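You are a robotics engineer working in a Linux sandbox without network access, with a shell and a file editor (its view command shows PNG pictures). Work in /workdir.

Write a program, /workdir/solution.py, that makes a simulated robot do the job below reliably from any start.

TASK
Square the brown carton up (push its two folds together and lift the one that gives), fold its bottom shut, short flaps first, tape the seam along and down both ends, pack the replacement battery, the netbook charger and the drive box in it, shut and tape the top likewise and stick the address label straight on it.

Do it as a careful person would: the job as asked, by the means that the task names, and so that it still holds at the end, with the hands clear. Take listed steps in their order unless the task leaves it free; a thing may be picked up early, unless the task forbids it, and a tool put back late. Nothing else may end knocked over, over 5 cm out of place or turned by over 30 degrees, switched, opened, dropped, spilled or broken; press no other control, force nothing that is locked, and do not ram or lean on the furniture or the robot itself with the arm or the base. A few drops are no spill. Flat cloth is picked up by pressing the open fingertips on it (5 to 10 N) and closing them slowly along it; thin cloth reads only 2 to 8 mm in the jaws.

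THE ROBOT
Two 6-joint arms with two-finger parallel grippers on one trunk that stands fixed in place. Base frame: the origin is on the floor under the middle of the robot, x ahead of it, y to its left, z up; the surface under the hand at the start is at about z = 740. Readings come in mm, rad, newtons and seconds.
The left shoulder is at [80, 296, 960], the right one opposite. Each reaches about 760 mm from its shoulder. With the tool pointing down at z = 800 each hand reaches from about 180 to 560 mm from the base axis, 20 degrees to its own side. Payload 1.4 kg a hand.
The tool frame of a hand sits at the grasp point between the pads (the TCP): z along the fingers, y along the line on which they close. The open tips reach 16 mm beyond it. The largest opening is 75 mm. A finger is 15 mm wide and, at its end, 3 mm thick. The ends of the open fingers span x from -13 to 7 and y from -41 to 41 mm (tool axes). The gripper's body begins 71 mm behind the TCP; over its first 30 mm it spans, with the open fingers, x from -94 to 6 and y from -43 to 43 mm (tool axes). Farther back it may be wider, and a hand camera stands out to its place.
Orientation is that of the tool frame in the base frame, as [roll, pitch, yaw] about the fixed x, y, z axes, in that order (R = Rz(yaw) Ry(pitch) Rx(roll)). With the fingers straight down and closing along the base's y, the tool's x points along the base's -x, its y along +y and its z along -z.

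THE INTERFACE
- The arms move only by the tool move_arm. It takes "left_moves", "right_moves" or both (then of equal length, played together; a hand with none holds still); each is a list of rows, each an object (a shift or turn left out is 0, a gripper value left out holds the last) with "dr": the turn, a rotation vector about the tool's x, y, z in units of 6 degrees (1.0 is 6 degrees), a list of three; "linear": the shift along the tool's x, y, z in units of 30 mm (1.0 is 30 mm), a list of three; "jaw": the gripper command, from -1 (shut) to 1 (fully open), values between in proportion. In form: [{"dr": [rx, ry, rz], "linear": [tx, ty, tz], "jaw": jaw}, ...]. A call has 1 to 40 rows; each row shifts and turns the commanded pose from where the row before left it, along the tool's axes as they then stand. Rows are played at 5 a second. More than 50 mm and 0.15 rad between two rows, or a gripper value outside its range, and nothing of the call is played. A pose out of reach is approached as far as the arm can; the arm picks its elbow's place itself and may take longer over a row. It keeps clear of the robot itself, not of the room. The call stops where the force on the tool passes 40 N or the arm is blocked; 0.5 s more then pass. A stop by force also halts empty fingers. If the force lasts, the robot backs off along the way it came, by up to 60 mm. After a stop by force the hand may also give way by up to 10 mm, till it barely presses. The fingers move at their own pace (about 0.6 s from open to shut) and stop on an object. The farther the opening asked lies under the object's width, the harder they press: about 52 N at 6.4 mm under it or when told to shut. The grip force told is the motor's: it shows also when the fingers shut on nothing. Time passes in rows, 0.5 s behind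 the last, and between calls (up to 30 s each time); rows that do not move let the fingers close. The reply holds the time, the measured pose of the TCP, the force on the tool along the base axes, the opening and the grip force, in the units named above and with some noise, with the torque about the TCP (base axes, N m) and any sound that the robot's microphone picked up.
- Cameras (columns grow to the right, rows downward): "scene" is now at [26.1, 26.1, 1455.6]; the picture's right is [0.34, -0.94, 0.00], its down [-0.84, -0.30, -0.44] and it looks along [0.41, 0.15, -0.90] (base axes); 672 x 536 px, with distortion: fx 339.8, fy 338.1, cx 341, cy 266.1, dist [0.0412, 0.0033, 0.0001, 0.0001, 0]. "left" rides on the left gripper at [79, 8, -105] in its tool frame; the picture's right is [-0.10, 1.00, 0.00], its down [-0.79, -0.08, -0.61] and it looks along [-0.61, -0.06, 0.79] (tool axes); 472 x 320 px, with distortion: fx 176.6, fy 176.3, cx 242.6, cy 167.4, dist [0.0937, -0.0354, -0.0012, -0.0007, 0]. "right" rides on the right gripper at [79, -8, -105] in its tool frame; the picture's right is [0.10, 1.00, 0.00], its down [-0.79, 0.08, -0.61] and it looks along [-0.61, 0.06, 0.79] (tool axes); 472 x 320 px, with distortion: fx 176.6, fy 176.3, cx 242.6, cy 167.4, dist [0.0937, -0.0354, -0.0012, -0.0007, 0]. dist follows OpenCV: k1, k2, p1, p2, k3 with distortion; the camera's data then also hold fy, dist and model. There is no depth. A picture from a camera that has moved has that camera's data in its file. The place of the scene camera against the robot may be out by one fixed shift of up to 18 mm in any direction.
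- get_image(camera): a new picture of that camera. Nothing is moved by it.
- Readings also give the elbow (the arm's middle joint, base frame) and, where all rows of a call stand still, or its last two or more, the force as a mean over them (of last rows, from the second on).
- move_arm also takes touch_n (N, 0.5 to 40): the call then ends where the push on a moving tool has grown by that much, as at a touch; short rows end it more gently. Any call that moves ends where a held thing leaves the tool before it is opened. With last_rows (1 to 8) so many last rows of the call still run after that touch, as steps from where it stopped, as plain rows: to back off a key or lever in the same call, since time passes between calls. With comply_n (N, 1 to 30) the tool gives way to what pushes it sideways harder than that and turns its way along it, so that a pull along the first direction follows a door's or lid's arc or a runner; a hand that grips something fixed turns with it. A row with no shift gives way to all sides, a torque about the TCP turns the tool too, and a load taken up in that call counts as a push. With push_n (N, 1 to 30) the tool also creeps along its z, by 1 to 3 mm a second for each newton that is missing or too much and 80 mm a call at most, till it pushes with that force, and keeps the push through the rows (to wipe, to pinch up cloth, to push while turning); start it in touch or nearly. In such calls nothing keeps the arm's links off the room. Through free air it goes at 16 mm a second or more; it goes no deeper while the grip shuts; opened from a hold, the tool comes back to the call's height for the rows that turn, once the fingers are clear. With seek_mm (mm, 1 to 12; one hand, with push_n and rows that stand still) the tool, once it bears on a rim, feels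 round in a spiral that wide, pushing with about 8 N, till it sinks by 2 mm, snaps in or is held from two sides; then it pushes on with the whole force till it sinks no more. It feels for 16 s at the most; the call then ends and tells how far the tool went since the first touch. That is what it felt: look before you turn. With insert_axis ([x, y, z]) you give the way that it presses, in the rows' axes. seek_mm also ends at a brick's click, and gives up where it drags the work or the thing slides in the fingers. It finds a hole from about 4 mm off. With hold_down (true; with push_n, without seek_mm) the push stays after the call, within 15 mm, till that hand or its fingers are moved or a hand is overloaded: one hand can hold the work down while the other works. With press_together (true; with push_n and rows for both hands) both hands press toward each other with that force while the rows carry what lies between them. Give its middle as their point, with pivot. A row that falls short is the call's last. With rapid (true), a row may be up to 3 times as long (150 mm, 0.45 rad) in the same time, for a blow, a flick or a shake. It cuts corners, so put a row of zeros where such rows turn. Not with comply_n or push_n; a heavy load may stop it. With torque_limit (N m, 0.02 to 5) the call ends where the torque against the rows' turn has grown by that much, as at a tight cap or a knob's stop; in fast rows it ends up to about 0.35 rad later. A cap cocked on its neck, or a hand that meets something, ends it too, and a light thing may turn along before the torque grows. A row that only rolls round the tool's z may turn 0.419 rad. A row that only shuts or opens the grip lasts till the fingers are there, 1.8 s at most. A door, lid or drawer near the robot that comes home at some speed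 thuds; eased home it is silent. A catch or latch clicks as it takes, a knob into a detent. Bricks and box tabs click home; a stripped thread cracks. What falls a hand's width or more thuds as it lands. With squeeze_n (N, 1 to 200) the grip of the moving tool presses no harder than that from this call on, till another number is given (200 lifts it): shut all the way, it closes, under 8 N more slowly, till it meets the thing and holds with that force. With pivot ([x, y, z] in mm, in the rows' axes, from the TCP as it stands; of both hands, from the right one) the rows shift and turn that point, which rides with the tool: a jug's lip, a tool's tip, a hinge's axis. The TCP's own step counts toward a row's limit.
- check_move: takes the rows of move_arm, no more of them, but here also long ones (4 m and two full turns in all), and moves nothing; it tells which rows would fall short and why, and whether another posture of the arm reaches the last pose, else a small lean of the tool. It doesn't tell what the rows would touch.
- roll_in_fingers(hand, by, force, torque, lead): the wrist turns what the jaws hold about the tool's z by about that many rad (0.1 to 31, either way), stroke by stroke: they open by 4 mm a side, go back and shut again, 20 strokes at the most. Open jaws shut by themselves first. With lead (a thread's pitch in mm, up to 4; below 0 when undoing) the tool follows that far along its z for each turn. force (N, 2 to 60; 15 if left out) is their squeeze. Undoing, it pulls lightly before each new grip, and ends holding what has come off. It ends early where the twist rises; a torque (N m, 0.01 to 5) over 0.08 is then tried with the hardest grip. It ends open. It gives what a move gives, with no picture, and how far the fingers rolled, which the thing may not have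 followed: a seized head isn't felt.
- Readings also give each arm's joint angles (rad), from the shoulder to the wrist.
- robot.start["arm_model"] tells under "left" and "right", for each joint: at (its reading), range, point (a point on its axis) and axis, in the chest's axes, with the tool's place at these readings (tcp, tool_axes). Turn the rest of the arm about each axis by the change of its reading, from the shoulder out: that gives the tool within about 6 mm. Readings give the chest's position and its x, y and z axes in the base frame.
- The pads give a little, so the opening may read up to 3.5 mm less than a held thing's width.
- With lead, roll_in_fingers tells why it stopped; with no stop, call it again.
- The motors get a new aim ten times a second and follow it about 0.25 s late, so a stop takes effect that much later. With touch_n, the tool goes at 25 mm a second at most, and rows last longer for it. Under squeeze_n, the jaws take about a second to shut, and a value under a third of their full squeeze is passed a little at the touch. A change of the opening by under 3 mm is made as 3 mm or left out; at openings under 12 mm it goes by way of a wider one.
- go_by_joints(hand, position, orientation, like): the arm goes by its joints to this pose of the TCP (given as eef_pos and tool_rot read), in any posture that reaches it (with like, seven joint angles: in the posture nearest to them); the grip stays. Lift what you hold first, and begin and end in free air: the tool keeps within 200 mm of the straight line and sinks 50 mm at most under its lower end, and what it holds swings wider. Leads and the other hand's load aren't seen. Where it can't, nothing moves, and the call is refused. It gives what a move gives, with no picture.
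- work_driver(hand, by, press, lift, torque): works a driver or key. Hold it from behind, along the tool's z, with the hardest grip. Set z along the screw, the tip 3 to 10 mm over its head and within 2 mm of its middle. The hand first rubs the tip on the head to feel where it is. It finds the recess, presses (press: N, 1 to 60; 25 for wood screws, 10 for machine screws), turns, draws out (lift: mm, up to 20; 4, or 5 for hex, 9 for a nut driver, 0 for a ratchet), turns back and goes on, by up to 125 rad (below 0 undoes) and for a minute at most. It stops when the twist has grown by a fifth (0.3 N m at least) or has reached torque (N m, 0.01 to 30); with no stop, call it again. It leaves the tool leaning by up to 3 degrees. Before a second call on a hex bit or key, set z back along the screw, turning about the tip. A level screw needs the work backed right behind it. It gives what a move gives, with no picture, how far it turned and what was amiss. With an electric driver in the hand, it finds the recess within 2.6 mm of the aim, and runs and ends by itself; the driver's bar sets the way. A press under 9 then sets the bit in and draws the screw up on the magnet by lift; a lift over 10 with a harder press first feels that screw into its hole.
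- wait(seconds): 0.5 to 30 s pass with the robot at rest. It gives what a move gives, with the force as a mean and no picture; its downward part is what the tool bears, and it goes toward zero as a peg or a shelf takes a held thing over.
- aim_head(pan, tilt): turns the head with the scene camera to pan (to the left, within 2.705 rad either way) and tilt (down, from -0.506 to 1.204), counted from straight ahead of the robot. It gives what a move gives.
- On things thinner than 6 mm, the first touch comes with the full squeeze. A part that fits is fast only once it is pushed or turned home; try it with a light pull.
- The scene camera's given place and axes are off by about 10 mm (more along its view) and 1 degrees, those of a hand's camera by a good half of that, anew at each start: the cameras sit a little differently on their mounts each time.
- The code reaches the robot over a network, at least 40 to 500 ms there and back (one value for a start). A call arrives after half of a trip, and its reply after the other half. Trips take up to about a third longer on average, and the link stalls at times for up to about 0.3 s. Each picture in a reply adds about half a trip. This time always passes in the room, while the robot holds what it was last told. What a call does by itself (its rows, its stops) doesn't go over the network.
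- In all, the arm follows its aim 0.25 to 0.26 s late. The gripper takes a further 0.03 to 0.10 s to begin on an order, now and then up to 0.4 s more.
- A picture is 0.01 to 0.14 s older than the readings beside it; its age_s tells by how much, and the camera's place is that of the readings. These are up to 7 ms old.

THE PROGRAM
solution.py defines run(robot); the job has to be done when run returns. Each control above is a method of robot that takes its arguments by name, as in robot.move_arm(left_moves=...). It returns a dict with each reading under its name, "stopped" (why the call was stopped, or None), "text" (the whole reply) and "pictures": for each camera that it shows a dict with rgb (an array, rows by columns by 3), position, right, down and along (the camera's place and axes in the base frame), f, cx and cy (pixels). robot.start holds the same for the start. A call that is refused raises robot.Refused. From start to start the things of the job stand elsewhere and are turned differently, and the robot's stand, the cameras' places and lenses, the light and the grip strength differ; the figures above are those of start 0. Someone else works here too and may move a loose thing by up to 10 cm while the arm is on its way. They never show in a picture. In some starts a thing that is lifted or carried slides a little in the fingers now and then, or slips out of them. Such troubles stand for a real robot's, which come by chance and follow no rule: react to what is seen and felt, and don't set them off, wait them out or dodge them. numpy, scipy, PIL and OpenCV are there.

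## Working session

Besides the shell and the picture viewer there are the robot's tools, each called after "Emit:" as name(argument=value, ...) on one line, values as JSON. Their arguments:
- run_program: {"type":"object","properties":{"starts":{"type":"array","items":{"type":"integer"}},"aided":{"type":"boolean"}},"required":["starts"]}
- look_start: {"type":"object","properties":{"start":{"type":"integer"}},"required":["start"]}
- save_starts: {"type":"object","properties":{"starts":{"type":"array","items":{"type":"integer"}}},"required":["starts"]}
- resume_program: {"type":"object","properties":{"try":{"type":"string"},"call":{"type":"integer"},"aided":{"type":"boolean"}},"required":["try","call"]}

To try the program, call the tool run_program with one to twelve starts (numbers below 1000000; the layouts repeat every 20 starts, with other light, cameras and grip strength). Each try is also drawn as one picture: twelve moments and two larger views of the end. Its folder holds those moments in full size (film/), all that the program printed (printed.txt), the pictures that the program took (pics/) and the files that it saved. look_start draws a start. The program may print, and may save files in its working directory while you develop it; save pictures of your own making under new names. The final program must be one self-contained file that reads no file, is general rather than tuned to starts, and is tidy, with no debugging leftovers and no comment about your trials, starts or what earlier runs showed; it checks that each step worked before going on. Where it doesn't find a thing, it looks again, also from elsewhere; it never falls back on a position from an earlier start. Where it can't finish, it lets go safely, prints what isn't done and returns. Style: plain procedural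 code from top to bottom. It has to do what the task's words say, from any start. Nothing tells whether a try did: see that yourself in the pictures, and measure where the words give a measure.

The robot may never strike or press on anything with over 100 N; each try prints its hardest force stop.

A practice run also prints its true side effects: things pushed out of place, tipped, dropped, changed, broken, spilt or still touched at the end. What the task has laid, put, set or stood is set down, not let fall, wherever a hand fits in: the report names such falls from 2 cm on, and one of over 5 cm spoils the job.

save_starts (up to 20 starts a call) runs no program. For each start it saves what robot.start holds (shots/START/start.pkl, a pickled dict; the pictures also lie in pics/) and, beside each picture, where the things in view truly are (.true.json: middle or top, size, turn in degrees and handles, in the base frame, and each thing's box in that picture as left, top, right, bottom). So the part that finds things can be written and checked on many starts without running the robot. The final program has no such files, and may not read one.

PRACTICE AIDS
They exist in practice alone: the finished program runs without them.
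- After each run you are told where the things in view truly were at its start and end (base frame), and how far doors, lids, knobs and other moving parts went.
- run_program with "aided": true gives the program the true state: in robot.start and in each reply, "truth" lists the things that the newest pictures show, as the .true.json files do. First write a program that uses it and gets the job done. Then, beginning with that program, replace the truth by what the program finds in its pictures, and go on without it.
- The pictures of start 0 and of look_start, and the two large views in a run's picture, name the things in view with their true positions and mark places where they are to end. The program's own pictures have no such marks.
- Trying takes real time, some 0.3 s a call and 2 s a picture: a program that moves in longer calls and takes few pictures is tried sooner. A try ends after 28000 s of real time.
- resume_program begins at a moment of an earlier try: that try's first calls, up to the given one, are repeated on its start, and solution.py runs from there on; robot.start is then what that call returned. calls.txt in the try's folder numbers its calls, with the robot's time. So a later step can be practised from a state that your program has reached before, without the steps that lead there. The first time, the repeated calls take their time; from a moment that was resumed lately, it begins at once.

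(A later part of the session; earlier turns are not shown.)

View /workdir/runs/081_start22/film.png

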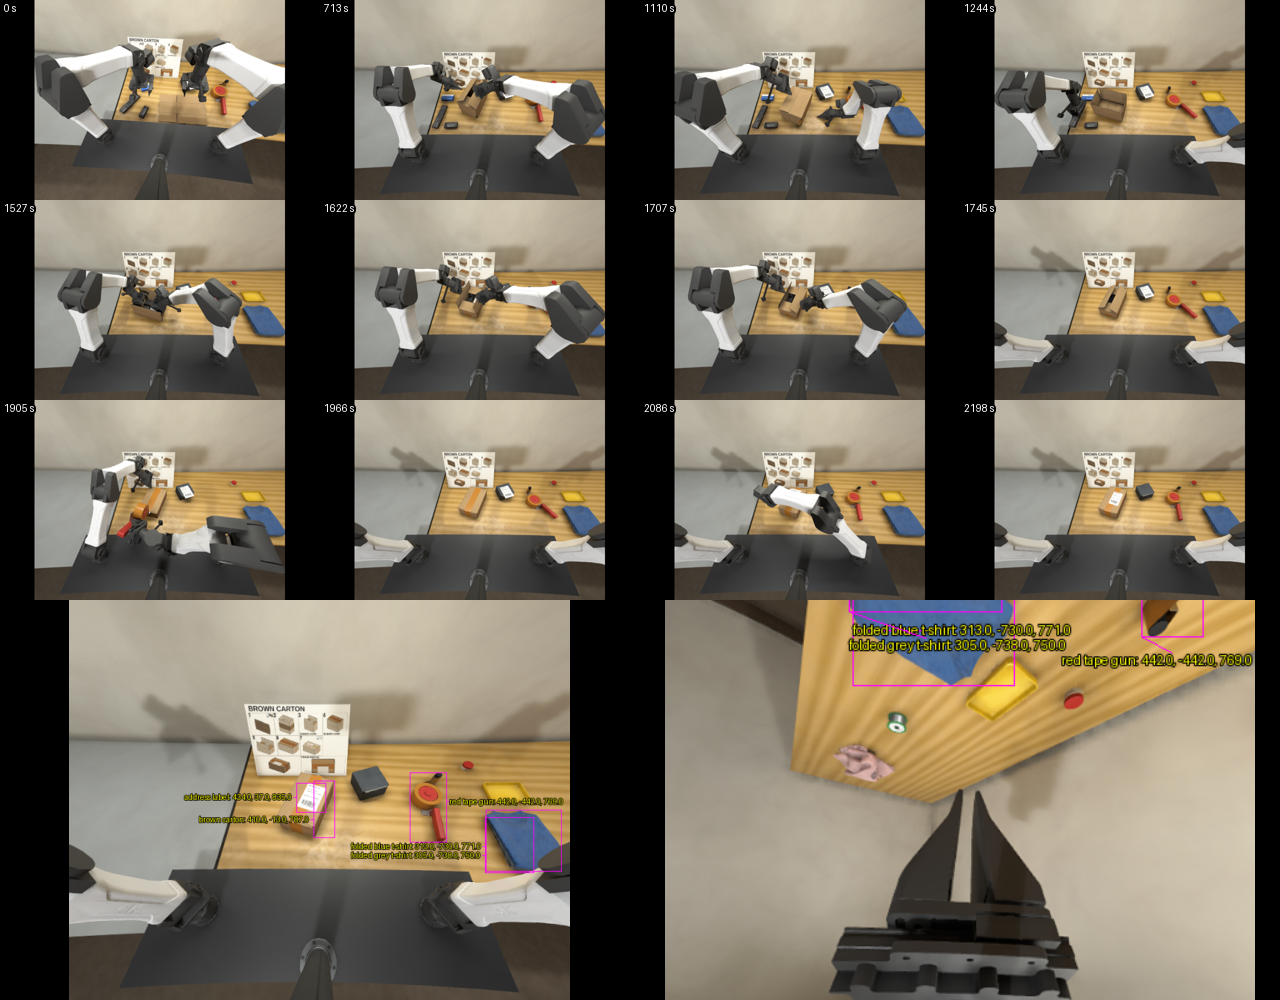

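```bash
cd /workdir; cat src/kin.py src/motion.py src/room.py
```

```text
from contextlib import suppress
from types import SimpleNamespace

import cv2
import numpy as np
from scipy.ndimage import maximum_filter1d
from scipy.spatial.transform import Rotation as Rot

# ---------------------------------------------------------------- geometry and the arms' kinematics
# Lengths are in mm. A pose is (position, axes). Most functions also take stacks of their arguments.

X, Y, Z = np.eye(3)
SIDES = ("left", "right")
JOINT_LO = np.array([-2.583, -1.536, 0.035, -1.536, 0.035, -2.059])
JOINT_HI = np.array([3.019, 2.059, 3.054, 1.536, 3.107, 2.059])
TOOL0 = np.array([[0., 0, 1], [0, 1, 0], [-1, 0, 0]])


def vec(*a):
    return np.array(a, float)


def size(v):
    return np.linalg.norm(v, axis=-1)


def unit(v):
    return np.asarray(v, float) / size(v)[..., None]


def turn(axis, deg):
    v = unit(axis) * np.radians(deg)[..., None]
    return Rot.from_rotvec(v.reshape(-1, 3)).as_matrix().reshape(v.shape + (3,))


def rotvec(R):
    return Rot.from_matrix(R).as_rotvec()


def back(R):
    return np.swapaxes(R, -1, -2)


def apply(R, v):
    return (R @ np.asarray(v, float)[..., None])[..., 0]


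def axes_of(*columns):
    return np.stack(np.broadcast_arrays(*columns), -1)


def tool_axes(z, x):
    """Tool orientation with the fingers along z and the camera side as near to x as can be."""
    z = unit(z)
    x = unit(x - z * (x * z).sum(-1, keepdims=True))
    return axes_of(x, np.cross(z, x), z)


def stacked(poses):
    return np.array([p for p, _ in poses]), np.array([R for _, R in poses])


def picked(poses, k):
    return poses[0][k], poses[1][k]


def grid_of(*ranges):
    """Every combination of values from the ranges, one in each row."""
    return np.stack(np.meshgrid(*ranges, indexing="ij"), -1).reshape(-1, len(ranges)).astype(float)


def about(k, angle):
    """Rotation about the k-th axis, by an angle in rad."""
    i, j = (k + 1) % 3, (k + 2) % 3
    R = np.zeros(np.shape(angle) + (3, 3))
    R[..., k, k], R[..., i, i], R[..., j, i] = 1, np.cos(angle), np.sin(angle)
    R[..., j, j], R[..., i, j] = R[..., i, i], -R[..., j, i]
    return R


def wrap(a):
    return (a + np.pi) % (2 * np.pi) - np.pi


def forward(side, q):
    """TCP pose, and a point and the axis of each of the six joints."""
    s, q = 1 if side == "left" else -1, np.moveaxis(q, -1, 0)
    R = about(2, -s * q[0])
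    p = vec(60, 300 * s, 960) + 0 * R[..., 0]
    pts, axes = [p], [-s * R[..., 2]]
    for step, a in ((vec(20, 0, 0), q[1]), (vec(0, 0, 264), q[2] - np.pi / 2), (vec(245, 0, 60), q[3])):
        p, R = p + R @ step, R @ about(1, a)
        pts.append(p)
        axes.append(R[..., 1])
    p = p + R @ vec(74, 0, 0)
    axes.append(s * R[..., 2])
    R = R @ about(2, s * (q[4] - np.pi / 2))
    axes.append(-s * R[..., 0])
    R = R @ about(0, -s * q[5])
    return p + R @ vec(166.3, 0, -44), R @ TOOL0, np.stack(pts + [p, p], -2), np.stack(axes, -2)


def inverse(side, p, R):
    """Joint angles for a TCP pose and their least distance from a limit in rad (negative: out of reach)."""
    s = 1 if side == "left" else -1
    wx, wy, wz = np.moveaxis(p - R @ vec(44, 0, 166.3) - vec(60, 300 * s, 960), -1, 0)
    yaw = np.arctan2(wy, wx)
    H = about(2, -yaw) @ R @ TOOL0.T
    pitch = np.arctan2(-H[..., 2, 0], H[..., 0, 0])
    swing = np.arcsin(np.clip(H[..., 1, 0], -1, 1))
    K = back(about(1, pitch) @ about(2, swing)) @ H
    roll = np.arctan2(K[..., 2, 1], K[..., 1, 1])
    r, h = np.hypot(wx, wy) - 20 - 74 * np.cos(pitch), wz + 74 * np.sin(pitch)
    a, b, d = 264.0, np.hypot(245, 60), np.hypot(r, h)
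    bend = np.arccos(np.clip((d * d - a * a - b * b) / (2 * a * b), -1, 1))
    q2 = np.arctan2(r, h) - np.arctan2(b * np.sin(bend), a + b * np.cos(bend))
    q3 = bend + np.arctan2(60, 245)
    q = np.stack([-s * yaw, q2, q3, wrap(pitch - q2 - q3 + np.pi / 2), np.pi / 2 + s * swing, -s * roll], -1)
    return q, np.minimum(np.minimum(q - JOINT_LO, JOINT_HI - q).min(-1), (a + b - d) / 100)

# ---------------------------------------------------------------- moving the soft arms

STICTION = np.radians([0.35, 0.3, 0.38, 1.1, 0.88, 0.85])    # how far a joint's aim must lead it
GEAR_DRAG = np.radians([0, 0.15, 0.13, 0.3, 0.3, 0])         # and how much farther for each N m that it bears
LAG = vec(0, 0, 0, 1.1, 1.1, 1.1)                            # the wrist trails by this many rows
STIFFNESS = vec(80, 80, 80, 10, 10, 10)                      # N m / rad
FLEX = np.radians([0, 0.03, 0, 0.8, 0.8, 0.8])               # rad / N m, not seen by the readings

TIP = vec(0, 0, 16)                                          # between the fingertips, in the tool's axes
HAND_MIDDLE = vec(-38, 0, -110)

bot = SimpleNamespace(robot=None, reply=None, arms={}, scene_cal=np.zeros(6), table=None)


class Trouble(Exception):
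    """A step of the job did not work."""


def call(name, **args):
    reply = getattr(bot.robot, name)(**args)
    take_readings(reply)
    return reply


def take_readings(reply):
    if "left_eef_pos" not in reply:
        return
    bot.reply = reply
    for arm in bot.arms.values():
        p = np.array(reply[arm.side + "_eef_pos"])
        R = Rot.from_euler("xyz", reply[arm.side + "_tool_rot"]).as_matrix()
        told = np.array(reply[arm.side + "_joint angles"])[[0, 1, 3, 4, 5, 6]]
        solved = inverse(arm.side, p, R)[0]
        arm.q = (told + solved) / 2 if np.abs(told - solved).max() < 0.006 else told
        arm.width = reply[arm.side + "_gripper_width"]
        arm.force = np.array(reply[arm.side + "_ft_force"])


def connect(robot):
    bot.robot = robot
    bot.arms = {side: SimpleNamespace(side=side, bias=np.zeros(6), drive=np.zeros(6), cal=np.zeros(15),
                                      load=None, held=None, holds=(), push=np.zeros(3), point=TIP, jaw=75.0) for side in SIDES}
    take_readings(robot.start)
    for arm in bot.arms.values():
        arm.aim = forward(arm.side, arm.q)[:2]
        arm.goal = pose_of(arm)
    return bot.arms["left"], bot.arms["right"]


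def joint_torques(arm, q, force, at):
    """Torques that a force at a tool point puts on the joints."""
    p, R, pts, axes = forward(arm.side, q)
    return (np.cross((p + R @ at)[..., None, :] - pts, force) * axes).sum(-1) / 1000


def outer_torques(arm, q, push):
    """Torques on the joints from what the hand carries and from what it pushes on."""
    torques = joint_torques(arm, q, -push, arm.point) if push.any() else np.zeros(6)
    return torques + joint_torques(arm, q, -Z * arm.load[0], arm.load[1]) if arm.load else torques


def flex(arm, q, push=None):
    own_weight = joint_torques(arm, q, -Z * 9.0, HAND_MIDDLE)
    return FLEX * (own_weight + outer_torques(arm, q, arm.push if push is None else push))


def true_pose(side, q, cal):
    p, R = forward(side, q + cal[:6])[:2]
    return p + cal[6:9], R


def pose_of(arm):
    """Where the hand truly is."""
    return true_pose(arm.side, arm.q + flex(arm, arm.q), arm.cal)


def joints_for(arm, p, R, push=None):
    """The readings at which the hand truly has this pose, and their distance from the limits."""
    q, margin = inverse(arm.side, p - arm.cal[6:9], R)
    q = q - arm.cal[:6] - flex(arm, q, push)
    return q, np.minimum(np.where(margin > 0, margin + 0.1, margin), np.minimum(q - JOINT_LO, JOINT_HI - q).min(-1))


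def extra_aim(arm, q, push):
    """How far the aim must lie off the joints to bear the load and to push with a force."""
    return -outer_torques(arm, q, push) / STIFFNESS


def stiction(arm, q, push):
    p, R, pts, axes = forward(arm.side, q)
    weights = ((10, pts[2], 2), (8, pts[3], 3), (9, p + R @ HAND_MIDDLE, 6))
    own = sum((np.cross(at - pts, -Z * newtons) * axes).sum(-1) / 1000 * (np.arange(6) < joints) for newtons, at, joints in weights)
    return STICTION + GEAR_DRAG * np.abs(own + outer_torques(arm, q, push))


def pose_at(arm, q):
    q = np.clip(q, JOINT_LO + 0.012, JOINT_HI - 0.012)
    q[2] = max(q[2], 0.36)
    return forward(arm.side, q)[:2]


def aims_for(arm, path, push):
    """For each pose of a path: the aim that makes up for load, friction and lag, the way each joint is driven, and an aim that just bears the load."""
    pushes = [arm.push + (push - arm.push) * min(1, (i + 1) / min(4, len(path))) for i in range(len(path))]
    qs = np.array([joints_for(arm, p, R, force)[0] for (p, R), force in zip(path, pushes)])
    drive, last, aims = arm.drive.copy(), arm.q, []
    speed = np.diff(np.vstack([qs[:1], qs, qs[-1:]]), axis=0)
    for i, q in enumerate(qs):
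        moving = np.abs(q - last) > 0.0017
        drive = np.where(moving, np.clip(drive + np.sign(q - last), -1, 1), drive)
        drive = np.where(~moving & (np.abs(drive) < 1) & (drive != arm.drive), np.sign(drive - arm.drive), drive)
        last = np.where(moving, q, last)
        bearing = q + arm.bias + extra_aim(arm, q, pushes[i])
        aims.append((pose_at(arm, bearing + drive * stiction(arm, q, pushes[i]) + LAG * (speed[i] + speed[i + 1]) / 2), drive, pose_at(arm, bearing)))
    return aims


def row_count(a, b):
    return int(max(1, np.ceil(np.linalg.norm(b[0] - a[0]) / 48), np.ceil(np.linalg.norm(rotvec(a[1].T @ b[1])) / 0.145)))


def blend(a, b, u):
    return a[0] + (b[0] - a[0]) * u, a[1] @ Rot.from_rotvec(rotvec(a[1].T @ b[1]) * u).as_matrix()


def row_between(a, b, jaw):
    return {"linear": (a[1].T @ (b[0] - a[0]) / 30).tolist(),
            "dr": (np.degrees(rotvec(a[1].T @ b[1])) / 6).tolist(), "jaw": float(np.clip(jaw / 37.5 - 1, -1, 1))}


def take_aim(arm, known):
    """Start afresh from where the hand is. Where the robot's aim is unknown, or the hand sags under a load, it is set anew."""
    arm.bias, arm.drive, arm.push = np.zeros(6), np.zeros(6), np.zeros(3)
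    arm.aim = forward(arm.side, arm.q + extra_aim(arm, arm.q, arm.push))[:2]
    if arm.load or not known:
        with suppress(bot.robot.Refused):
            call("go_by_joints", hand=arm.side, position=arm.aim[0].tolist(), orientation=Rot.from_matrix(arm.aim[1]).as_euler("xyz").tolist())
    arm.goal = pose_of(arm)


def add_rows(rows, arms, aims, jaws):
    parts = max(row_count(arm.aim, aim) for arm, aim in zip(arms, aims))
    for arm, aim, jaw in zip(arms, aims, jaws):
        poses = [blend(arm.aim, aim, k / parts) for k in range(parts + 1)]
        rows.setdefault(arm.side + "_moves", []).extend(row_between(a, b, jaw) for a, b in zip(poses, poses[1:]))
        arm.aim = aim


def learn_bias(arm, q_before, aim, drive):
    """Keep what a move has shown of how far the aim must lie off the joints."""
    lead, band = inverse(arm.side, *aim)[0] - arm.q - extra_aim(arm, arm.q, arm.push), stiction(arm, arm.q, arm.push)
    driven = ((arm.q - q_before) * drive > 0.002) | ((joints_for(arm, *arm.goal)[0] - arm.q) * drive > 0.002)
    arm.bias = np.where(driven, lead - drive * band, np.clip(arm.bias, lead - band, lead + band))


def follow(*moves, learn=True, rest=1, ramp=None, slack=False, **options):
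    """Move hands along paths of true poses, a pose a row. Each move is (arm, path) or (arm, path, push). Tells why they stopped, if they did.

    The jaws go from the width ramp to their own. The robot takes an arm that ends far from its aim for blocked,
    so with slack, or under a load, a call ends with an aim that leaves the joints to their friction."""
    n = max(len(m[1]) for m in moves) + rest
    arms = [m[0] for m in moves]
    before, plans, rows = [arm.q for arm in arms], [], {}
    slack = slack or any(arm.load for arm in arms)
    for arm, path, *push in moves:
        push = np.array(push[0], float) if push else arm.push
        plans.append(aims_for(arm, list(path) + [path[-1]] * (n - len(path)), push))
        arm.goal, arm.push = path[-1], push
    for i, steps in enumerate(zip(*plans)):
        jaws = [arm.jaw if ramp is None else np.interp(i, [-1, n - 1 - rest], [ramp, arm.jaw]) for arm in arms]
        add_rows(rows, arms, [step[0] for step in steps], jaws)
        if i < n - 1 and len(rows[arms[0].side + "_moves"]) < 31:
            continue
        if slack:
            for k in (0, 0, 2):
                add_rows(rows, arms, [step[k] for step in steps], jaws)
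        reply, rows = call("move_arm", **rows, **options), {}; leadlog(arms,reply)
        stopped = reply["stopped"] or next((reply[key] for key in reply if "out of reach" in key), None)
        if stopped:
            for arm in bot.arms.values() if reply["stopped"] else arms:
                take_aim(arm, reply["stopped"])
            return stopped
    for arm, q, (aim, drive, _) in zip(arms, before, steps):
        arm.drive = drive * (not slack)
        if learn:
            learn_bias(arm, q, aim, drive)
    return None


def eased(n):
    u = np.arange(1, n + 1) / n
    return u * u * (3 - 2 * u) * 0.6 + u * 0.4


def line(a, b, step=20.0):
    """Poses from a to b, about step mm (or step / 300 rad) apart."""
    size = max(np.linalg.norm(b[0] - a[0]), 300 * np.linalg.norm(rotvec(a[1].T @ b[1])))
    return [blend(a, b, u) for u in eased(int(np.ceil(size / step)) + 1)]


def swing(arm, a, b, step=0.07):
    """Poses from a to b with the joints turning evenly."""
    qa, qb = (inverse(arm.side, p - arm.cal[6:9], R)[0] for p, R in (a, b))
    size = max(np.abs(qb - qa).max(), np.linalg.norm(b[0] - a[0]) / 350)
    poses = [forward(arm.side, qa + (qb - qa) * u)[:2] for u in eased(int(np.ceil(size / step)) + 1)]
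    return [(p + arm.cal[6:9], R) for p, R in poses]


def miss(arm):
    p, R = pose_of(arm)
    return np.linalg.norm(p - arm.goal[0]) + 60 * np.linalg.norm(rotvec(R.T @ arm.goal[1]))


def settle(*arms, within=2.0):
    """Correct hands until they are at their goals. What is learnt from a hand that does not come nearer is dropped: it touches something."""
    before = [(arm.bias, miss(arm)) for arm in arms]
    for _ in range(4):
        off = [arm for arm in arms if miss(arm) > within]
        if not off:
            break
        follow(*[(arm, [arm.goal]) for arm in off], rest=2)
    for arm, (bias, was) in zip(arms, before):
        if miss(arm) > max(within, was * 0.8):
            arm.bias = bias


def go(arm, p, R=None, step=20.0, push=None, **options):
    path = line(arm.goal, (np.array(p, float), arm.goal[1] if R is None else R), step)
    return follow((arm, path) if push is None else (arm, path, push), **options)


def set_jaw(arm, width, **options):
    arm.jaw = width
    return call("move_arm", **{arm.side + "_moves": [row_between(arm.aim, arm.aim, width)] * 2}, **options)


def felt(arm):
    """The force with which the hand pushes at its working point, from how far its joints lag their aims."""
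    lead = inverse(arm.side, *arm.aim)[0] - arm.q - arm.bias - extra_aim(arm, arm.q, np.zeros(3))
    lead = lead - arm.drive * stiction(arm, arm.q, arm.push)
    per_newton = np.column_stack([joint_torques(arm, arm.q, e, arm.point) for e in np.eye(3)]) / STIFFNESS[:, None]
    return np.linalg.lstsq(per_newton, lead, rcond=None)[0]

# ---------------------------------------------------------------- keeping clear of things

HAND = np.array([(-12, 22, -86, 26), (-12, -22, -86, 26), (-72, 22, -86, 26), (-72, -22, -86, 26), (-44, 0, -125, 36),
                 (20, 0, -128, 10), (48, 0, -124, 10), (90, 0, -112, 21)], float)     # balls: tool x, y, z, radius
FINGER = np.array([(0, 2, 10, 6), (-4, 3, -3, 8), (-10, 5, -20, 12), (-16, 8, -38, 16), (-10, 14, -58, 17),
                   (-40, 10, -60, 15)], float)
CHEST = part((0, 0, 800), (163, 435, 63), UNSEEN)
SHOULDERS = np.array([(52, 300, 957, 71), (52, -300, 957, 71)], float)
NECK = part((0, 0, 1200), (45, 45, 300), UNSEEN, 30)
PARKED = vec(-0.95, 0.0, 1.25, 1.2, np.pi / 2, 0)
NOBODY = np.array([[0, 0, -999, 1.0]])


def hand_balls(jaw, holds=()):
    """Balls that cover the fingers (the first twelve), what they hold and the hand, in the tool's axes."""
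    finger = FINGER + vec(0, jaw / 2, 0, 0)
    return np.vstack([finger, finger * vec(1, -1, 1, 1), np.reshape(holds, (-1, 4)), HAND])


def balls_at(pose, balls):
    return with_radii(pose[0][..., None, :] + balls[:, :3] @ back(pose[1]), balls[:, 3])


def body(arm, q, jaw=None, holds=None):
    """The balls of the hand, and then those of the arm."""
    p, R, pts, axes = forward(arm.side, q + arm.cal[:6])
    hand = hand_balls(arm.jaw if jaw is None else jaw, arm.holds if holds is None else holds)
    shoulder, elbow, wrist, knuckle = (pts[..., i, :] for i in (1, 2, 3, 4))
    along = (245 * (wrist - elbow) + 60 * np.cross(axes[..., 2, :], wrist - elbow)) / (245 ** 2 + 60 ** 2)
    links = [knuckle, knuckle + axes[..., 4, :] * (50 if arm.side == "left" else -50), elbow]
    links += [wrist - along * d for d in range(0, 251, 50)] + [elbow + (shoulder - elbow) * u for u in (0.25, 0.5)]
    middles = np.concatenate([p[..., None, :] + hand[:, :3] @ back(R), np.stack(links, -2)], -2) + arm.cal[6:9]
    return with_radii(middles, np.r_[hand[:, 3], 40, 36, 55, [42] * 6, 45, 45])


def corner_gap(a, b):
    return np.where((a > 0) & (b > 0), np.sqrt(a * a + b * b), np.maximum(a, b))


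def box_gap(balls, box):
    """Each ball's distance from a part."""
    x, y, z = np.moveaxis(np.abs((balls[..., :3] - box[0]) @ box[1]) - box[2], -1, 0)
    return corner_gap(corner_gap(x + box[4], y + box[4]) - box[4], z) - balls[..., 3]


def ball_gap(a, b):
    """Each of the balls a's distance from the nearest of the balls b."""
    square = (a[..., :3] ** 2).sum(-1)[..., None] + (b[..., :3] ** 2).sum(-1)[..., None, :] - 2 * a[..., :3] @ back(b[..., :3])
    return (np.sqrt(np.maximum(square, 0)) - b[..., None, :, 3]).min(-1) - a[..., 3]


def thing_gap(balls, thing, state=None):
    return np.min([box_gap(balls, piece) for piece in parts_of(thing, state)], axis=0)


def imagined(arm, **changes):
    return SimpleNamespace(**{**vars(arm), **changes})


def other(arm):
    return bot.arms["right" if arm.side == "left" else "left"]


def gaps(balls, partner=NOBODY, skip=()):
    """Each ball's distance from the table, the things on it, the trunk and the other arm."""
    gap = np.minimum(np.minimum(box_gap(balls, CHEST), box_gap(balls, NECK)), ball_gap(balls, partner) - 25)
    if "table" not in skip:
        gap = np.minimum(gap, balls[..., 2] - balls[..., 3] - TABLE)
    for thing in things.values():
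        if thing.name not in skip:
            gap = np.minimum(gap, thing_gap(balls, thing))
    return gap


def trunk_gap(arm, q, jaw=None):
    """How far the arm is from where the robot, which goes by its readings, would take it for touching the trunk."""
    jaw = arm.jaw if jaw is None else jaw
    balls = body(imagined(arm, cal=np.zeros(15)), q, jaw, [(-79, y, -60, 19) for y in (10 + jaw / 2, -10 - jaw / 2)])
    return np.minimum(box_gap(balls, CHEST).min(-1), ball_gap(balls[..., :24, :], SHOULDERS).min(-1))


def ease_of(arm, pose, touching=(), partner=None, jaw=None, without=()):
    """How comfortable poses are: the least of their clearance in mm and their joints' room.

    The fingers and what they hold may be at the things named in touching; those named in without don't count."""
    q, margin = joints_for(arm, *pose)
    ease = np.array(np.degrees(margin) * 1.5 - 50 * (margin < 0))
    balls = body(arm, q[margin >= 0], jaw)
    partner = body(other(arm), other(arm).q) if partner is None else partner
    near = 12 + len(arm.holds)
    gap = np.minimum(gaps(balls[:, :near], partner, touching + without).min(-1), gaps(balls[:, near:], partner, without).min(-1))
    ease[margin >= 0] = np.min([ease[margin >= 0], gap, trunk_gap(arm, q[margin >= 0], jaw) - 5], axis=0)
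    return ease[()]


def pressing_ease(arm, pose, push):
    """How well the hand can push with a force: the robot refuses an aim that is near its chest or far from the hand."""
    q = joints_for(arm, *pose)[0]
    aim = q + extra_aim(arm, q, push)
    return np.minimum(trunk_gap(arm, aim, 30), 45 + 4 * size(push) - size(forward(arm.side, aim)[0] - forward(arm.side, q)[0]))


def joint_steps(vias, step):
    """Joint angles along straight legs from via to via, about step rad apart."""
    legs = []
    for a, b in zip(vias, vias[1:]):
        length = np.abs((b - a) * vec(1.5, 1.5, 1.2, 1, 1, 0.7)).max()
        legs.append(a + (b - a) * eased(int(np.ceil(length / step)) + 1)[:, None])
    return np.vstack(legs)


def wrist_reach(q):
    """How far the wrist lies ahead of the shoulder's upright axis; the arm can't follow a pose across it."""
    return forward("left", q * vec(0, 1, 1, 1, 1, 1))[2][..., 4, 0] - 60


def route(arm, goal, want=30.0):
    """Joint angles along a way to the goal angles that keeps clear, or None."""
    start = joints_for(arm, *arm.goal)[0]
    partner = body(other(arm), other(arm).q)

    def clearance(q):
        return np.concatenate([gaps(body(arm, q), partner), trunk_gap(arm, q)[..., None]], -1)

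    ends = [(q, clearance(q)) for q in (start, goal)]
    chance, up = np.random.default_rng(0), vec(0, -0.3, -0.1, 0.1, 0, 0)
    lowest = np.maximum(JOINT_LO + 0.1, vec(-9, -9, 0.45, -9, -9, -9))
    least, best = np.inf, None
    for trial in range(600):
        if trial == 0:
            vias = []
        elif trial < 8:
            vias = [(start + goal) / 2 + up * trial / 2] if trial % 2 else [start + up * trial / 3, goal + up * trial / 3]
        elif trial % 3 == 2 and len(best) > 2:
            vias = [q + chance.normal(0, 0.12, 6) for q in best[1:-1]]
        else:
            vias = [start + (goal - start) * u + up * chance.uniform(0, 2) + chance.normal(0, min(0.15 + trial / 400, 0.7), 6)
                    for u in ((0.5,), (0.15, 0.85))[trial % 2]]
        vias = [start] + [np.clip(q, lowest, JOINT_HI - 0.1) for q in vias] + [goal]
        qs = joint_steps(vias, 0.09)
        allowed = np.minimum(*[gap - 3 + 25 * np.abs(qs - q).max(1)[:, None] for q, gap in ends])
        lack = max((np.minimum(allowed, want) - clearance(qs)).max(), 100 - wrist_reach(qs).min())
        if lack < least:
            least, best = lack, vias
        if least <= trial / 25 and least < want - 8:
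            return joint_steps(best, 0.085)
    return None


def travel(arm, pose):
    """Take a hand through free air to a pose."""
    goal, margin = joints_for(arm, *pose)
    for _ in range(3):
        qs = route(arm, goal) if margin > 0 else None
        if qs is None:
            raise Trouble("the %s arm finds no free way" % arm.side)
        stopped = follow((arm, list(zip(*true_pose(arm.side, qs + flex(arm, qs), arm.cal))), np.zeros(3)))
        if not stopped:
            return
        if bot.reply["stopped"]:
            break
    raise Trouble("the %s arm was stopped on its way: %s" % (arm.side, stopped))


def park(*arms):
    for arm in arms:
        if np.abs(arm.q - PARKED).max() > 0.15:
            travel(arm, true_pose(arm.side, PARKED, arm.cal))
```

```bash
cd /workdir; cat src/square.py; echo ------; cut -c1-220 runs/081_start32/log.txt | sed -n 1,75p
```

```text
# ---------------------------------------------------------------- squaring the carton up and standing it on end
# In the frame of the flat or lying carton, x runs from its left fold to its right one and the flaps to be shut next
# point along -y.

CAMERA_NEAR = tool_axes(-Z, -Y)
FOLD_JAW = 50.0
OUTER_TIP = vec(0, -FOLD_JAW / 2, 16)       # the finger that bears on the right fold


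def at_left_fold(x, z):
    return tip_pose(vec(x - 113, 0, z), turn(Y, -30) @ CAMERA_NEAR)


def at_right_fold(angle, x=0.0, z=0.0):
    """The right hand at the rising fold, when the end walls stand at an angle."""
    fold = vec(110 + x, 0, z) + 140 * turn(-Y, angle)[:, 0] + np.interp(angle, [0, 90], [0, 3]) * X - np.interp(angle, [20, 90], [0, 4]) * Z
    return tip_pose(fold, turn(Y, np.interp(angle, [20, 90], [18, 3])) @ CAMERA_NEAR, OUTER_TIP)


def pinching(camera_side, hinge, angle):
    """The hand that holds a long flap whose hinge is at a place, with the fingers at an angle down from +y."""
    return backed((hinge, turn(X, -angle) @ tool_axes(Y, X * camera_side)), 35)


def fork_poses(camera_side, rim):
    """The hand before the lying carton's upper flap, with its jaws round it, closing as the carton tilts, and high up."""
    R = pinching(camera_side, Z, 50)[1]

    def at_edge(jaw):
        """The flap's edge rests on the lower pad, and the carton tilts about its far end as the jaws bend the flap."""
        bend = 50 - np.degrees(np.arctan(max(jaw - 3, 0) / 41))
        hinge = Y * (rim - HALF[2]) + turn(X, -0.9 * max(bend - 15, 0)) @ vec(0, -rim, 144.5)
        return hinge + turn(X, -max(bend, 0)) @ vec(0, -FLAP, -1.5) + turn(X, -50) @ vec(0, 25, jaw / 2), R

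    around = raised(at_edge(51), 3)
    return [backed((around[0] - turn(X, -50) @ Z * 13, R), 50), around] + [at_edge(jaw) for jaw in np.linspace(32, 0, 10)] + [
        pinching(camera_side, vec(0, 40, np.hypot(rim, 146) + 30), 56)]


def landing_poses(camera_side, rim):
    """The hand that sets the hanging carton on an edge, lets it come upright about this edge and leaves, in its frame then."""
    arc = [pinching(camera_side, vec(0, -73, 0) + turn(X, 90 - angle) @ vec(0, 144.5, rim), 77) for angle in np.linspace(65, 90, 9)]
    arc = [(p + vec(0, 1.2, 0.5) * k, R) for k, (p, R) in enumerate(arc)]
    return [raised(arc[0], 34)] + arc + [(arc[-1][0] + Z * 42, turn(X, 12) @ arc[-1][1])]


def least_ease(arm, states, poses, jaw, touching=("table",), without=()):
    """The least ease of poses in the carton's frame, for each of its states. The carton and the items don't count."""
    return ease_of(arm, placed(states[:, None], stacked(poses)), touching, NOBODY, jaw, ITEMS + ("carton",) + without).min(1)


def room_for(states, balls):
    """How clear balls in the carton's frame are of what can't be moved, and how many items they meet, for each state."""
    balls = placed_balls(states, balls)
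    return (gaps(balls, skip=ITEMS + ("carton", "table")).min(1),
            sum((thing_gap(balls, things[name]).min(1) < 12 for name in ITEMS if name in things), np.zeros(len(states))))


def squaring_space():
    sides = [part((-135, 0, 30), (25, 25, 30), CARD), part((272, 0, 30), (22, 25, 30), CARD), part((0, 160, 130), (113, 45, 15), CARD)]
    return balls_of(MODELS["carton"][:2] + sides + sum((lying([161, 0, 0, 0, 0, skew]) for skew in (60, 30, 0, -45)), []), 40)


def squaring_place():
    """A place near the flat carton's where it can be squared up and taken by its flap."""
    left, right = bot.arms.values()
    now = things["carton"].state
    states = now + np.vstack([np.zeros(3), grid_of(range(-120, 121, 15), range(-100, 101, 20), range(-24, 25, 12))])
    clear, in_way = room_for(states, squaring_space())
    ease = np.min([clear + 3, 55 + on_table(placed_balls(states, balls_of(MODELS["carton"][:2], 300))).min(1) * (states[:, 0] < now[0]),
                   least_ease(left, states, [at_left_fold(-8, 2)], 0),
                   least_ease(right, states, [at_right_fold(angle, 6, 8) for angle in (0, 45, 90, 138)], FOLD_JAW),
                   6 + np.maximum(least_ease(right, states, fork_poses(1, 161)[1::3], 58), least_ease(left, states, fork_poses(-1, 161)[1::3], 58))],
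                  axis=0)
    score = np.minimum(ease, 14) - 2 * in_way - apart(states, now) / 25 - 3 * (apart(states, now) > 0)
    return states[score.argmax()]


def open_carton(force):
    """Push the folds together and lift the right one, then press the walls over. Tells whether the carton opened."""
    left, right = bot.arms.values()
    carton = things["carton"]
    left.jaw, right.jaw, right.point = 0, FOLD_JAW, OUTER_TIP
    for _ in range(3):
        reach(left, placed(carton.state, at_left_fold(-8, 45)))
        reach(right, placed(carton.state, at_right_fold(0, 8, 45)))
        if locate("carton", "right") < 20:
            break
    state = carton.state.copy()
    along = frame_of(state)[1][:, 0]

    def both(left_pose, right_pose, force=0.0, hold=0):
        ends = placed(state, left_pose), placed(state, right_pose)
        follow(*[(arm, line(arm.goal, end, 4) + [end] * hold, along * force * way)
                 for arm, end, way in zip((left, right), ends, (1, -1))], learn=False, rest=2)

    def height(arm):
        p, R = pose_of(arm)
        return (p + R @ arm.point)[2] - TABLE

    follow((left, line(left.goal, placed(state, at_left_fold(-7, 15)), 10)), (right, line(right.goal, placed(state, at_right_fold(0, 7, 15)), 10)))
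    settle(left, right)
    both(at_left_fold(-7, -7), at_right_fold(0, 7, -8))
    low, high = height(left) + 1.5, height(right) + 8
    both(at_left_fold(-7, low + 3), at_right_fold(0, 7, high + 3))
    both(at_left_fold(-6, low), at_right_fold(0, 6, high))
    settle(left, right, within=1.0)
    for push, lift in ((6, 0), (force - 1, 0), (force, 10), (force, 20)):
        both(at_left_fold(0, low), at_right_fold(0, 0, high + lift), push, 2)
        cshow('lift',DBG.aid)
    last, level = 10, high - 6
    for angle, push, down in ((15, 14, 0), (25, 8, 0), (45, 6, 0), (70, 5, 0), (90, 5, 0.6), (100, 6, 2)):
        way = frame_of(state)[1] @ unit(unit(-220 * X - 140 * turn(-Y, angle)[:, 0]) - Z * down)
        path = [placed(state, at_right_fold(a, 0, level)) for a in np.arange(last + 2.5, angle + 1, 2.5)]
        follow((left, [left.goal] * len(path), -along * push * (way @ along)), (right, path, way * push), learn=False)
        last = angle
        cshow('th%d'%angle,DBG.aid); brief(right); brief(left)
        if angle == 45 and abs((pose_of(right)[0] - right.goal[0] - pose_of(left)[0] + left.goal[0]) @ along) > 25:
            follow(*[(arm, [pose_of(arm)] * 3, np.zeros(3)) for arm in (left, right)], learn=False)
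            go(right, *placed(state, at_right_fold(0, 5, high)), step=6, learn=False)
            for arm, way in ((right, along), (left, -along)):
                let_off(arm, way * 12 + Z * 45)
            return False
    let_off(left, -along * 25 + Z * 40)
    go(left, left.goal[0] - along * 90 + Z * 70 - X * 40)
    press(right, [placed(state, at_right_fold(a, 0, level)) for a in np.arange(102.5, 139, 2.5)], -Z * 5)
    cshow('over',DBG.aid); brief(right)
    call("wait", seconds=3)
    press(right, [placed(state, at_right_fold(a, 0, level)) for a in np.arange(135, 92, -2.5)], -Z)
    let_off(right, along * 15 + Z * 50)
    right.point = TIP
    new_thing("carton", *state, 161, 0, 0, 0, 0, 0, model=lying)
    return True


def states_between(a, b, step=8.0):
    return a[:3] + (b[:3] - a[:3]) * np.r_[0, eased(int(apart(a, b) / step) + 2)][:, None]


def swept(a, b, half):
    """Balls all over the room that a box on the table takes up on its way from one state to another."""
    return placed_balls(states_between(a, b, 30), balls_of([part(Z * half[2], half, CARD)])).reshape(-1, 4)


def facing(state, goal):
    """The goal, turned by half turns to lie as near as can be to a state."""
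    return np.concatenate([goal[:2] + 0 * state[..., :2], state[..., 2:3] + (goal[2] - state[..., 2:3] + 90) % 180 - 90], -1)


def landing(state, rim, wish):
    """How and where the lying carton is best stood up, near a wished state: ease, arm, side of its camera, state."""
    ends = np.vstack([grid_of(range(290, 451, 20), range(-140, 221, 20), 15 * (round(state[2] / 15) + np.arange(-8, 9))), facing(state, wish)])
    footprint = balls_of([part(Z * 30, (113, 73, 30), CARD)], 60)
    room, in_way = room_for(ends, footprint)
    room = np.minimum(room, on_table(placed_balls(ends, footprint)).min(1) - 5)
    room = np.minimum(room, room_for((ends + state) / 2, balls_of([part(Z * 60, (113, 100, 35), CARD)], 60))[0])
    room = np.minimum(room, box_gap(placed_balls(ends, np.array([(-113, -135, 150, 0), (113, -135, 150, 0)])), CHEST).min(1))
    if rim > 120:
        room = np.minimum(room, folding_ease(ends, rim) - 3)
    cost = apart(ends, facing(ends, wish)) / (80 if rim > 120 else 12) + np.abs(ends[:, 2] - state[2]) / 60 + in_way
    options = []
    for arm in bot.arms.values():
        for camera_side in (1, -1):
            poses = landing_poses(camera_side, rim)
            ease = np.minimum(room, least_ease(arm, state[None], fork_poses(camera_side, rim), 58) + 8)
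            ease = np.minimum(ease, least_ease(arm, ends, poses[::3], 42))
            ease = np.minimum(ease, least_ease(arm, (ends + state) / 2, poses[:1], 3))
            score = np.minimum(ease, 12) - cost
            options.append((score.max(), ease[score.argmax()], arm, camera_side, ends[score.argmax()]))
    return max(options, key=lambda option: option[0])[1:]


def forking_place():
    """A place near the lying carton's where its upper flap is in easy reach."""
    now = things["carton"].state
    states = now[:3] + grid_of(range(-120, 121, 20), range(-120, 121, 20), range(-45, 46, 15))
    ease = np.max([least_ease(arm, states, fork_poses(camera_side, now[3])[::3], 58) for arm in bot.arms.values() for camera_side in (1, -1)], axis=0)
    ease = np.minimum(ease, room_for(states, balls_of(lying(now[3:]), 60))[0])
    return states[np.argmax(np.minimum(ease, 12) - apart(states, now) / 25)]


def with_jaws(arm, path, first, last):
    """Follow a path while the jaws go from one width to another, and go on if the flap rattles between them."""
    widths, done = np.linspace(first, last, len(path)), 0
    arm.jaw = last
    for _ in range(6):
        if not follow((arm, path[done:]), ramp=widths[done], learn=False, rest=2, squeeze_n=200):
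            break
        done = max(done, np.argmin([size(p - arm.goal[0]) for p, _ in path]))
    if DBG.aid: flapshow(arm)


def stand_up(wish):
    """Take the lying carton by its upper flap and stand it with this flap on top. Tells whether it worked."""
    carton = things["carton"]
    rim = carton.state[3]
    for _ in range(4):
        ease, arm, camera_side, end = landing(carton.state[:3], rim, wish)
        print('landing',ease,arm.side,camera_side,end)
        if ease < 2:
            slide("carton", forking_place(), [vec(x, 0, 146) for x in (-40, 0, 40)], 75, 3)
            continue
        clear(swept(carton.state, end, (120, 125, 30)))
        park(other(arm))
        arm.jaw = 60
        reach(arm, placed(carton.state, fork_poses(camera_side, rim)[0]))
        if still_there("carton"):
            break
    else:
        raise Trouble("the lying carton's flap is out of reach")
    state = carton.state[:3] + np.r_[frame_of(carton.state)[1][:2, 0] * 143 * np.sin(np.radians(carton.state[8])), 0]
    before, around, *closing, high = [placed(state, pose) for pose in fork_poses(camera_side, rim)]
    above, *arc, away = [placed(end, pose) for pose in landing_poses(camera_side, rim)]
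    before = raised(before, -np.clip(carton.state[7], 0, 20))
    go(arm, *before, step=8)
    settle(arm, within=4)
    follow((arm, line(before, backed(before, -22), 8) + line(backed(before, -22), around, 6)))
    settle(arm)
    with_jaws(arm, line(around, closing[0], 3), 60, 32)
    with_jaws(arm, closing, 32, 0)
    cshow('shut',DBG.aid); print(arm.width)
    if not 1 < arm.width < 8:
        with_jaws(arm, closing[::-1] + [around], 0, 60)
        go(arm, *backed(around, 50), step=8)
        return False
    go(arm, *high, step=6)
    go(arm, *above, step=10)
    settle(arm)
    cshow('hang',DBG.aid)
    go(arm, *arc[0], step=6, learn=False)
    cshow('touch',DBG.aid); brief(arm)
    with_jaws(arm, arc, 8, 42)
    cshow('down',DBG.aid); brief(arm)
    go(arm, *away, step=10)
    new_thing("carton", *end, rim, 0, 0, 0, 0, 0, model=standing)
    return True
------
   lea[-2.  6.  1.] fee[-2.  4.  1.] gun[-1.  2.  0.] car[-2.  4.  1.] dri[-3.  6.  1.] bat[-8.  9. -0.] cha[-7.  7.  0.]
(np.float64(205.0), np.float64(480.0)) {'leaflet': array([700., 238., -93.]), 'feeder': array([ 547., -124., -106.]), 'gun': array([ 362., -341.,   -2.]), 'carton': array([ 284.,   41., -102.]), 'drive box': array([500.,
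== checkpoint survey call 61
===== 0 plan the work t 140.7
   fit leaflet scene 0.61 [699.6 238.  -93.3]
work 40 [425.  40. 180.] [-63.9   7.7  14.1] 19.848743373162836 11.361519501003329
ready [ 362.5 -341.4   -2. ] [ 347.5 -356.4   38. ] 20.750574370268552 [29.5]
tipping [385. 120. 340.] score 7 way 0 tools 25
#64 done c [271. -31. 746.] -103.0 n [ 98 -22   0] 
== checkpoint 1 call 64
===== 1 make room t 158.2
   fit leaflet scene 0.61 [699.6 237.9 -93.4]
   fit carton scene 0.62 0.63 0.63 [ 283.8   42.  -102.4]
move battery 8 left [284. 353.  -3.] [275. 380.  64.] 15.0
take battery left 45.8
   in hand battery ('left',) [0.9] [ 2.5 -0.1  0.2  0.  -2.3 -0.1]
   fit battery left 0.69 [273.8 378.7  64.7]
#89  battery true [284.0, 370.0, 749.0] -116.0 0 mine [273.8 378.7  64.7]
move charger 2 left [334. 247.  72.] [400. 430.  72.] 0.0
take charger left 39.7
   in hand charger ('left',) [0.8] [-0.1 -0.1 -0.3  0.  -0.3 -0.1]
#110  charger true [411.0, 419.0, 754.0] -108.0 0 mine [401.3 430.1  72.2]
move drive box 0 left [500.  89.  94.] [500. 305.  94.] 0.0
   fit drive box left 0.60 0.60 0.60 [496.7  86.4  93.3]
take drive box left 55.0
   in hand drive box ('left',) [1.] [-1.3  0.2  1.2 -0.  -1.   0.1]
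   fit drive box left 0.41 0.12 0.37 [497.  304.1  93.5]
#140  drive box true [505.0, 294.0, 751.0] 93.0 0 mine [501.9 304.8  93.2]
#141 done c [271. -31. 746.] -103.0 n [ 98 -22   0] 
== checkpoint 2 call 141
===== 2 square the carton up t 319.4
   fit leaflet scene 0.62 [699.6 237.9 -93.3]
   fit carton scene 0.63 0.63 0.63 [ 283.6   40.7 -102. ]
   fit carton left 0.67 [ 282.7   38.3 -100.7]
#156 slid c [274. -36. 746.] -103.0 n [ 90 -44   0] 
   fit carton left 0.15 0.37 0.57 [ 312.1   16.6 -115.5]
   fit carton left 0.59 0.52 0.52 [ 313.    13.8 -116.2]
#171 slid c [291. -46. 746.] -116.0 n [ 90 -44   0] 
   fit carton left 0.16 0.27 0.34 [ 313.    18.9 -114.8]
   fit carton scene 0.29 0.68 [ 318.    20.9 -115.6]
   fit carton left 0.54 0.51 0.51 [ 315.3   13.9 -115. ]
#193 slid c [288. -40. 746.] -114.0 n [ 91 -41   0] 
   fit carton left 0.19 0.24 0.51 [ 306.3   22.9 -113.9]
  [207] right hand out of reach, approached as far as the arm can: row 4 (row 4: the arm would meet the robot's body; short by 4.0 mm and 0.0 rad)
#217 lift c [286. -42. 746.] -114.0 n [ 91 -41   0] 
#219 lift c [286. -42. 746.] -114.0 n [ 91 -41   0] 
#221 lift c [286. -42. 746.] -114.0 n [ 91 -41   0] 
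#223 lift c [286. -42. 746.] -114.0 n [ 91 -41   0] 
#225 th15 c [286. -42. 746.] -114.0 n [ 91 -41   0] 
    r p [ 276.5 -137.4  850.4] err [53.7 48.  39.4] [ 14.1 -11.2   0.8] felt [ 0.8  2.  -3.1] F [ 1. -1. -3.] w 49.9
    l p [329.7  91.  785. ] err [-28.1 -44.2  21.7] [-10.1   7.3  -0.2] felt [-0.3 -0.2  0.1] F [ 1. -1. -1.] w 0.5
#227 th25 c [286. -42. 746.] -114.0 n [ 91 -41   0] 
    r p [ 253.7 -150.7  849.3] err [27.7 27.  16. ] [ 7.3 -5.6 -0.2] felt [0.2 0.3 0.5] F [ 1. -2. -4.] w 49.9
    l p [342.1 109.  774.4] err [-15.6 -26.3  11.2] [-5.9  3.8 -0.4] felt [-0.2  0.   0.3] F [ 1. -1. -2.] w 0.5
#229 th45 c [286. -42. 746.] -114.0 n [ 91 -41   0] 
    r p [ 257.6 -129.8  880. ] err [20.4 21.2  9.5] [ 5.6 -4.1 -0.5] felt [ 0.2  0.4 -0.1] F [-3. -3. -2.] w 49.9
    l p [345.9 116.1 771. ] err [-11.8 -19.2   7.8] [-4.2  2.8 -0.4] felt [-0.1 -0.1  0.3] F [-1. -0. -2.] w 0.5
   fit carton left 0.55 0.57 0.57 [ 311.3   15.6 -113.3]
#251 slid c [285. -42. 746.] -113.0 n [ 92 -39   0] 
   fit carton left 0.08 0.48 0.55 [ 303.8   23.7 -112.4]
   fit carton left 0.58 0.30 0.43 [ 305.3   22.  -112.2]
#266 slid c [294. -56. 746.] -113.0 n [ 94 -35   0] 
   fit carton left 0.12 0.55 0.44 [ 319.4   -0.8 -109.8]
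   fit carton left 0.57 0.61 0.61 [ 325.8   -7.5 -109.9]
#281 slid c [300. -64. 746.] -110.0 n [ 96 -28   0] 
   fit carton left 0.16 0.52 0.52 [ 306.7    9.7 -106. ]
   fit carton right 0.65 [ 310.    14.2 -105.5]
  [293] right hand out of reach, approached as far as the arm can: row 3 (row 3: the arm would meet the robot's body; short by 3.0 mm and 0.0 rad)
#303 lift c [294. -59. 746.] -106.0 n [ 96 -28   0] 
#305 lift c [294. -59. 746.] -106.0 n [ 96 -28   0] 
#307 lift c [294. -59. 746.] -106.0 n [ 96 -28   0] 
#309 lift c [294. -59. 746.] -106.0 n [ 96 -28   0] 
#311 th15 c [294. -59. 746.] -106.0 n [ 96 -28   0] 
    r p [ 284.3 -159.1  838.5] err [34.9 45.3 27.9] [13.8 -6.9  1. ] felt [ 0.2  0.6 -1.3] F [ 0. -1. -4.] w 49.9
    l p [321.1  87.1 784.9] err [-21.3 -43.7  23.5] [-11.2   5.9  -0.9] felt [ 0.5 -0.3 -0.5] F [ 2. -1. -3.] w 0.0
```

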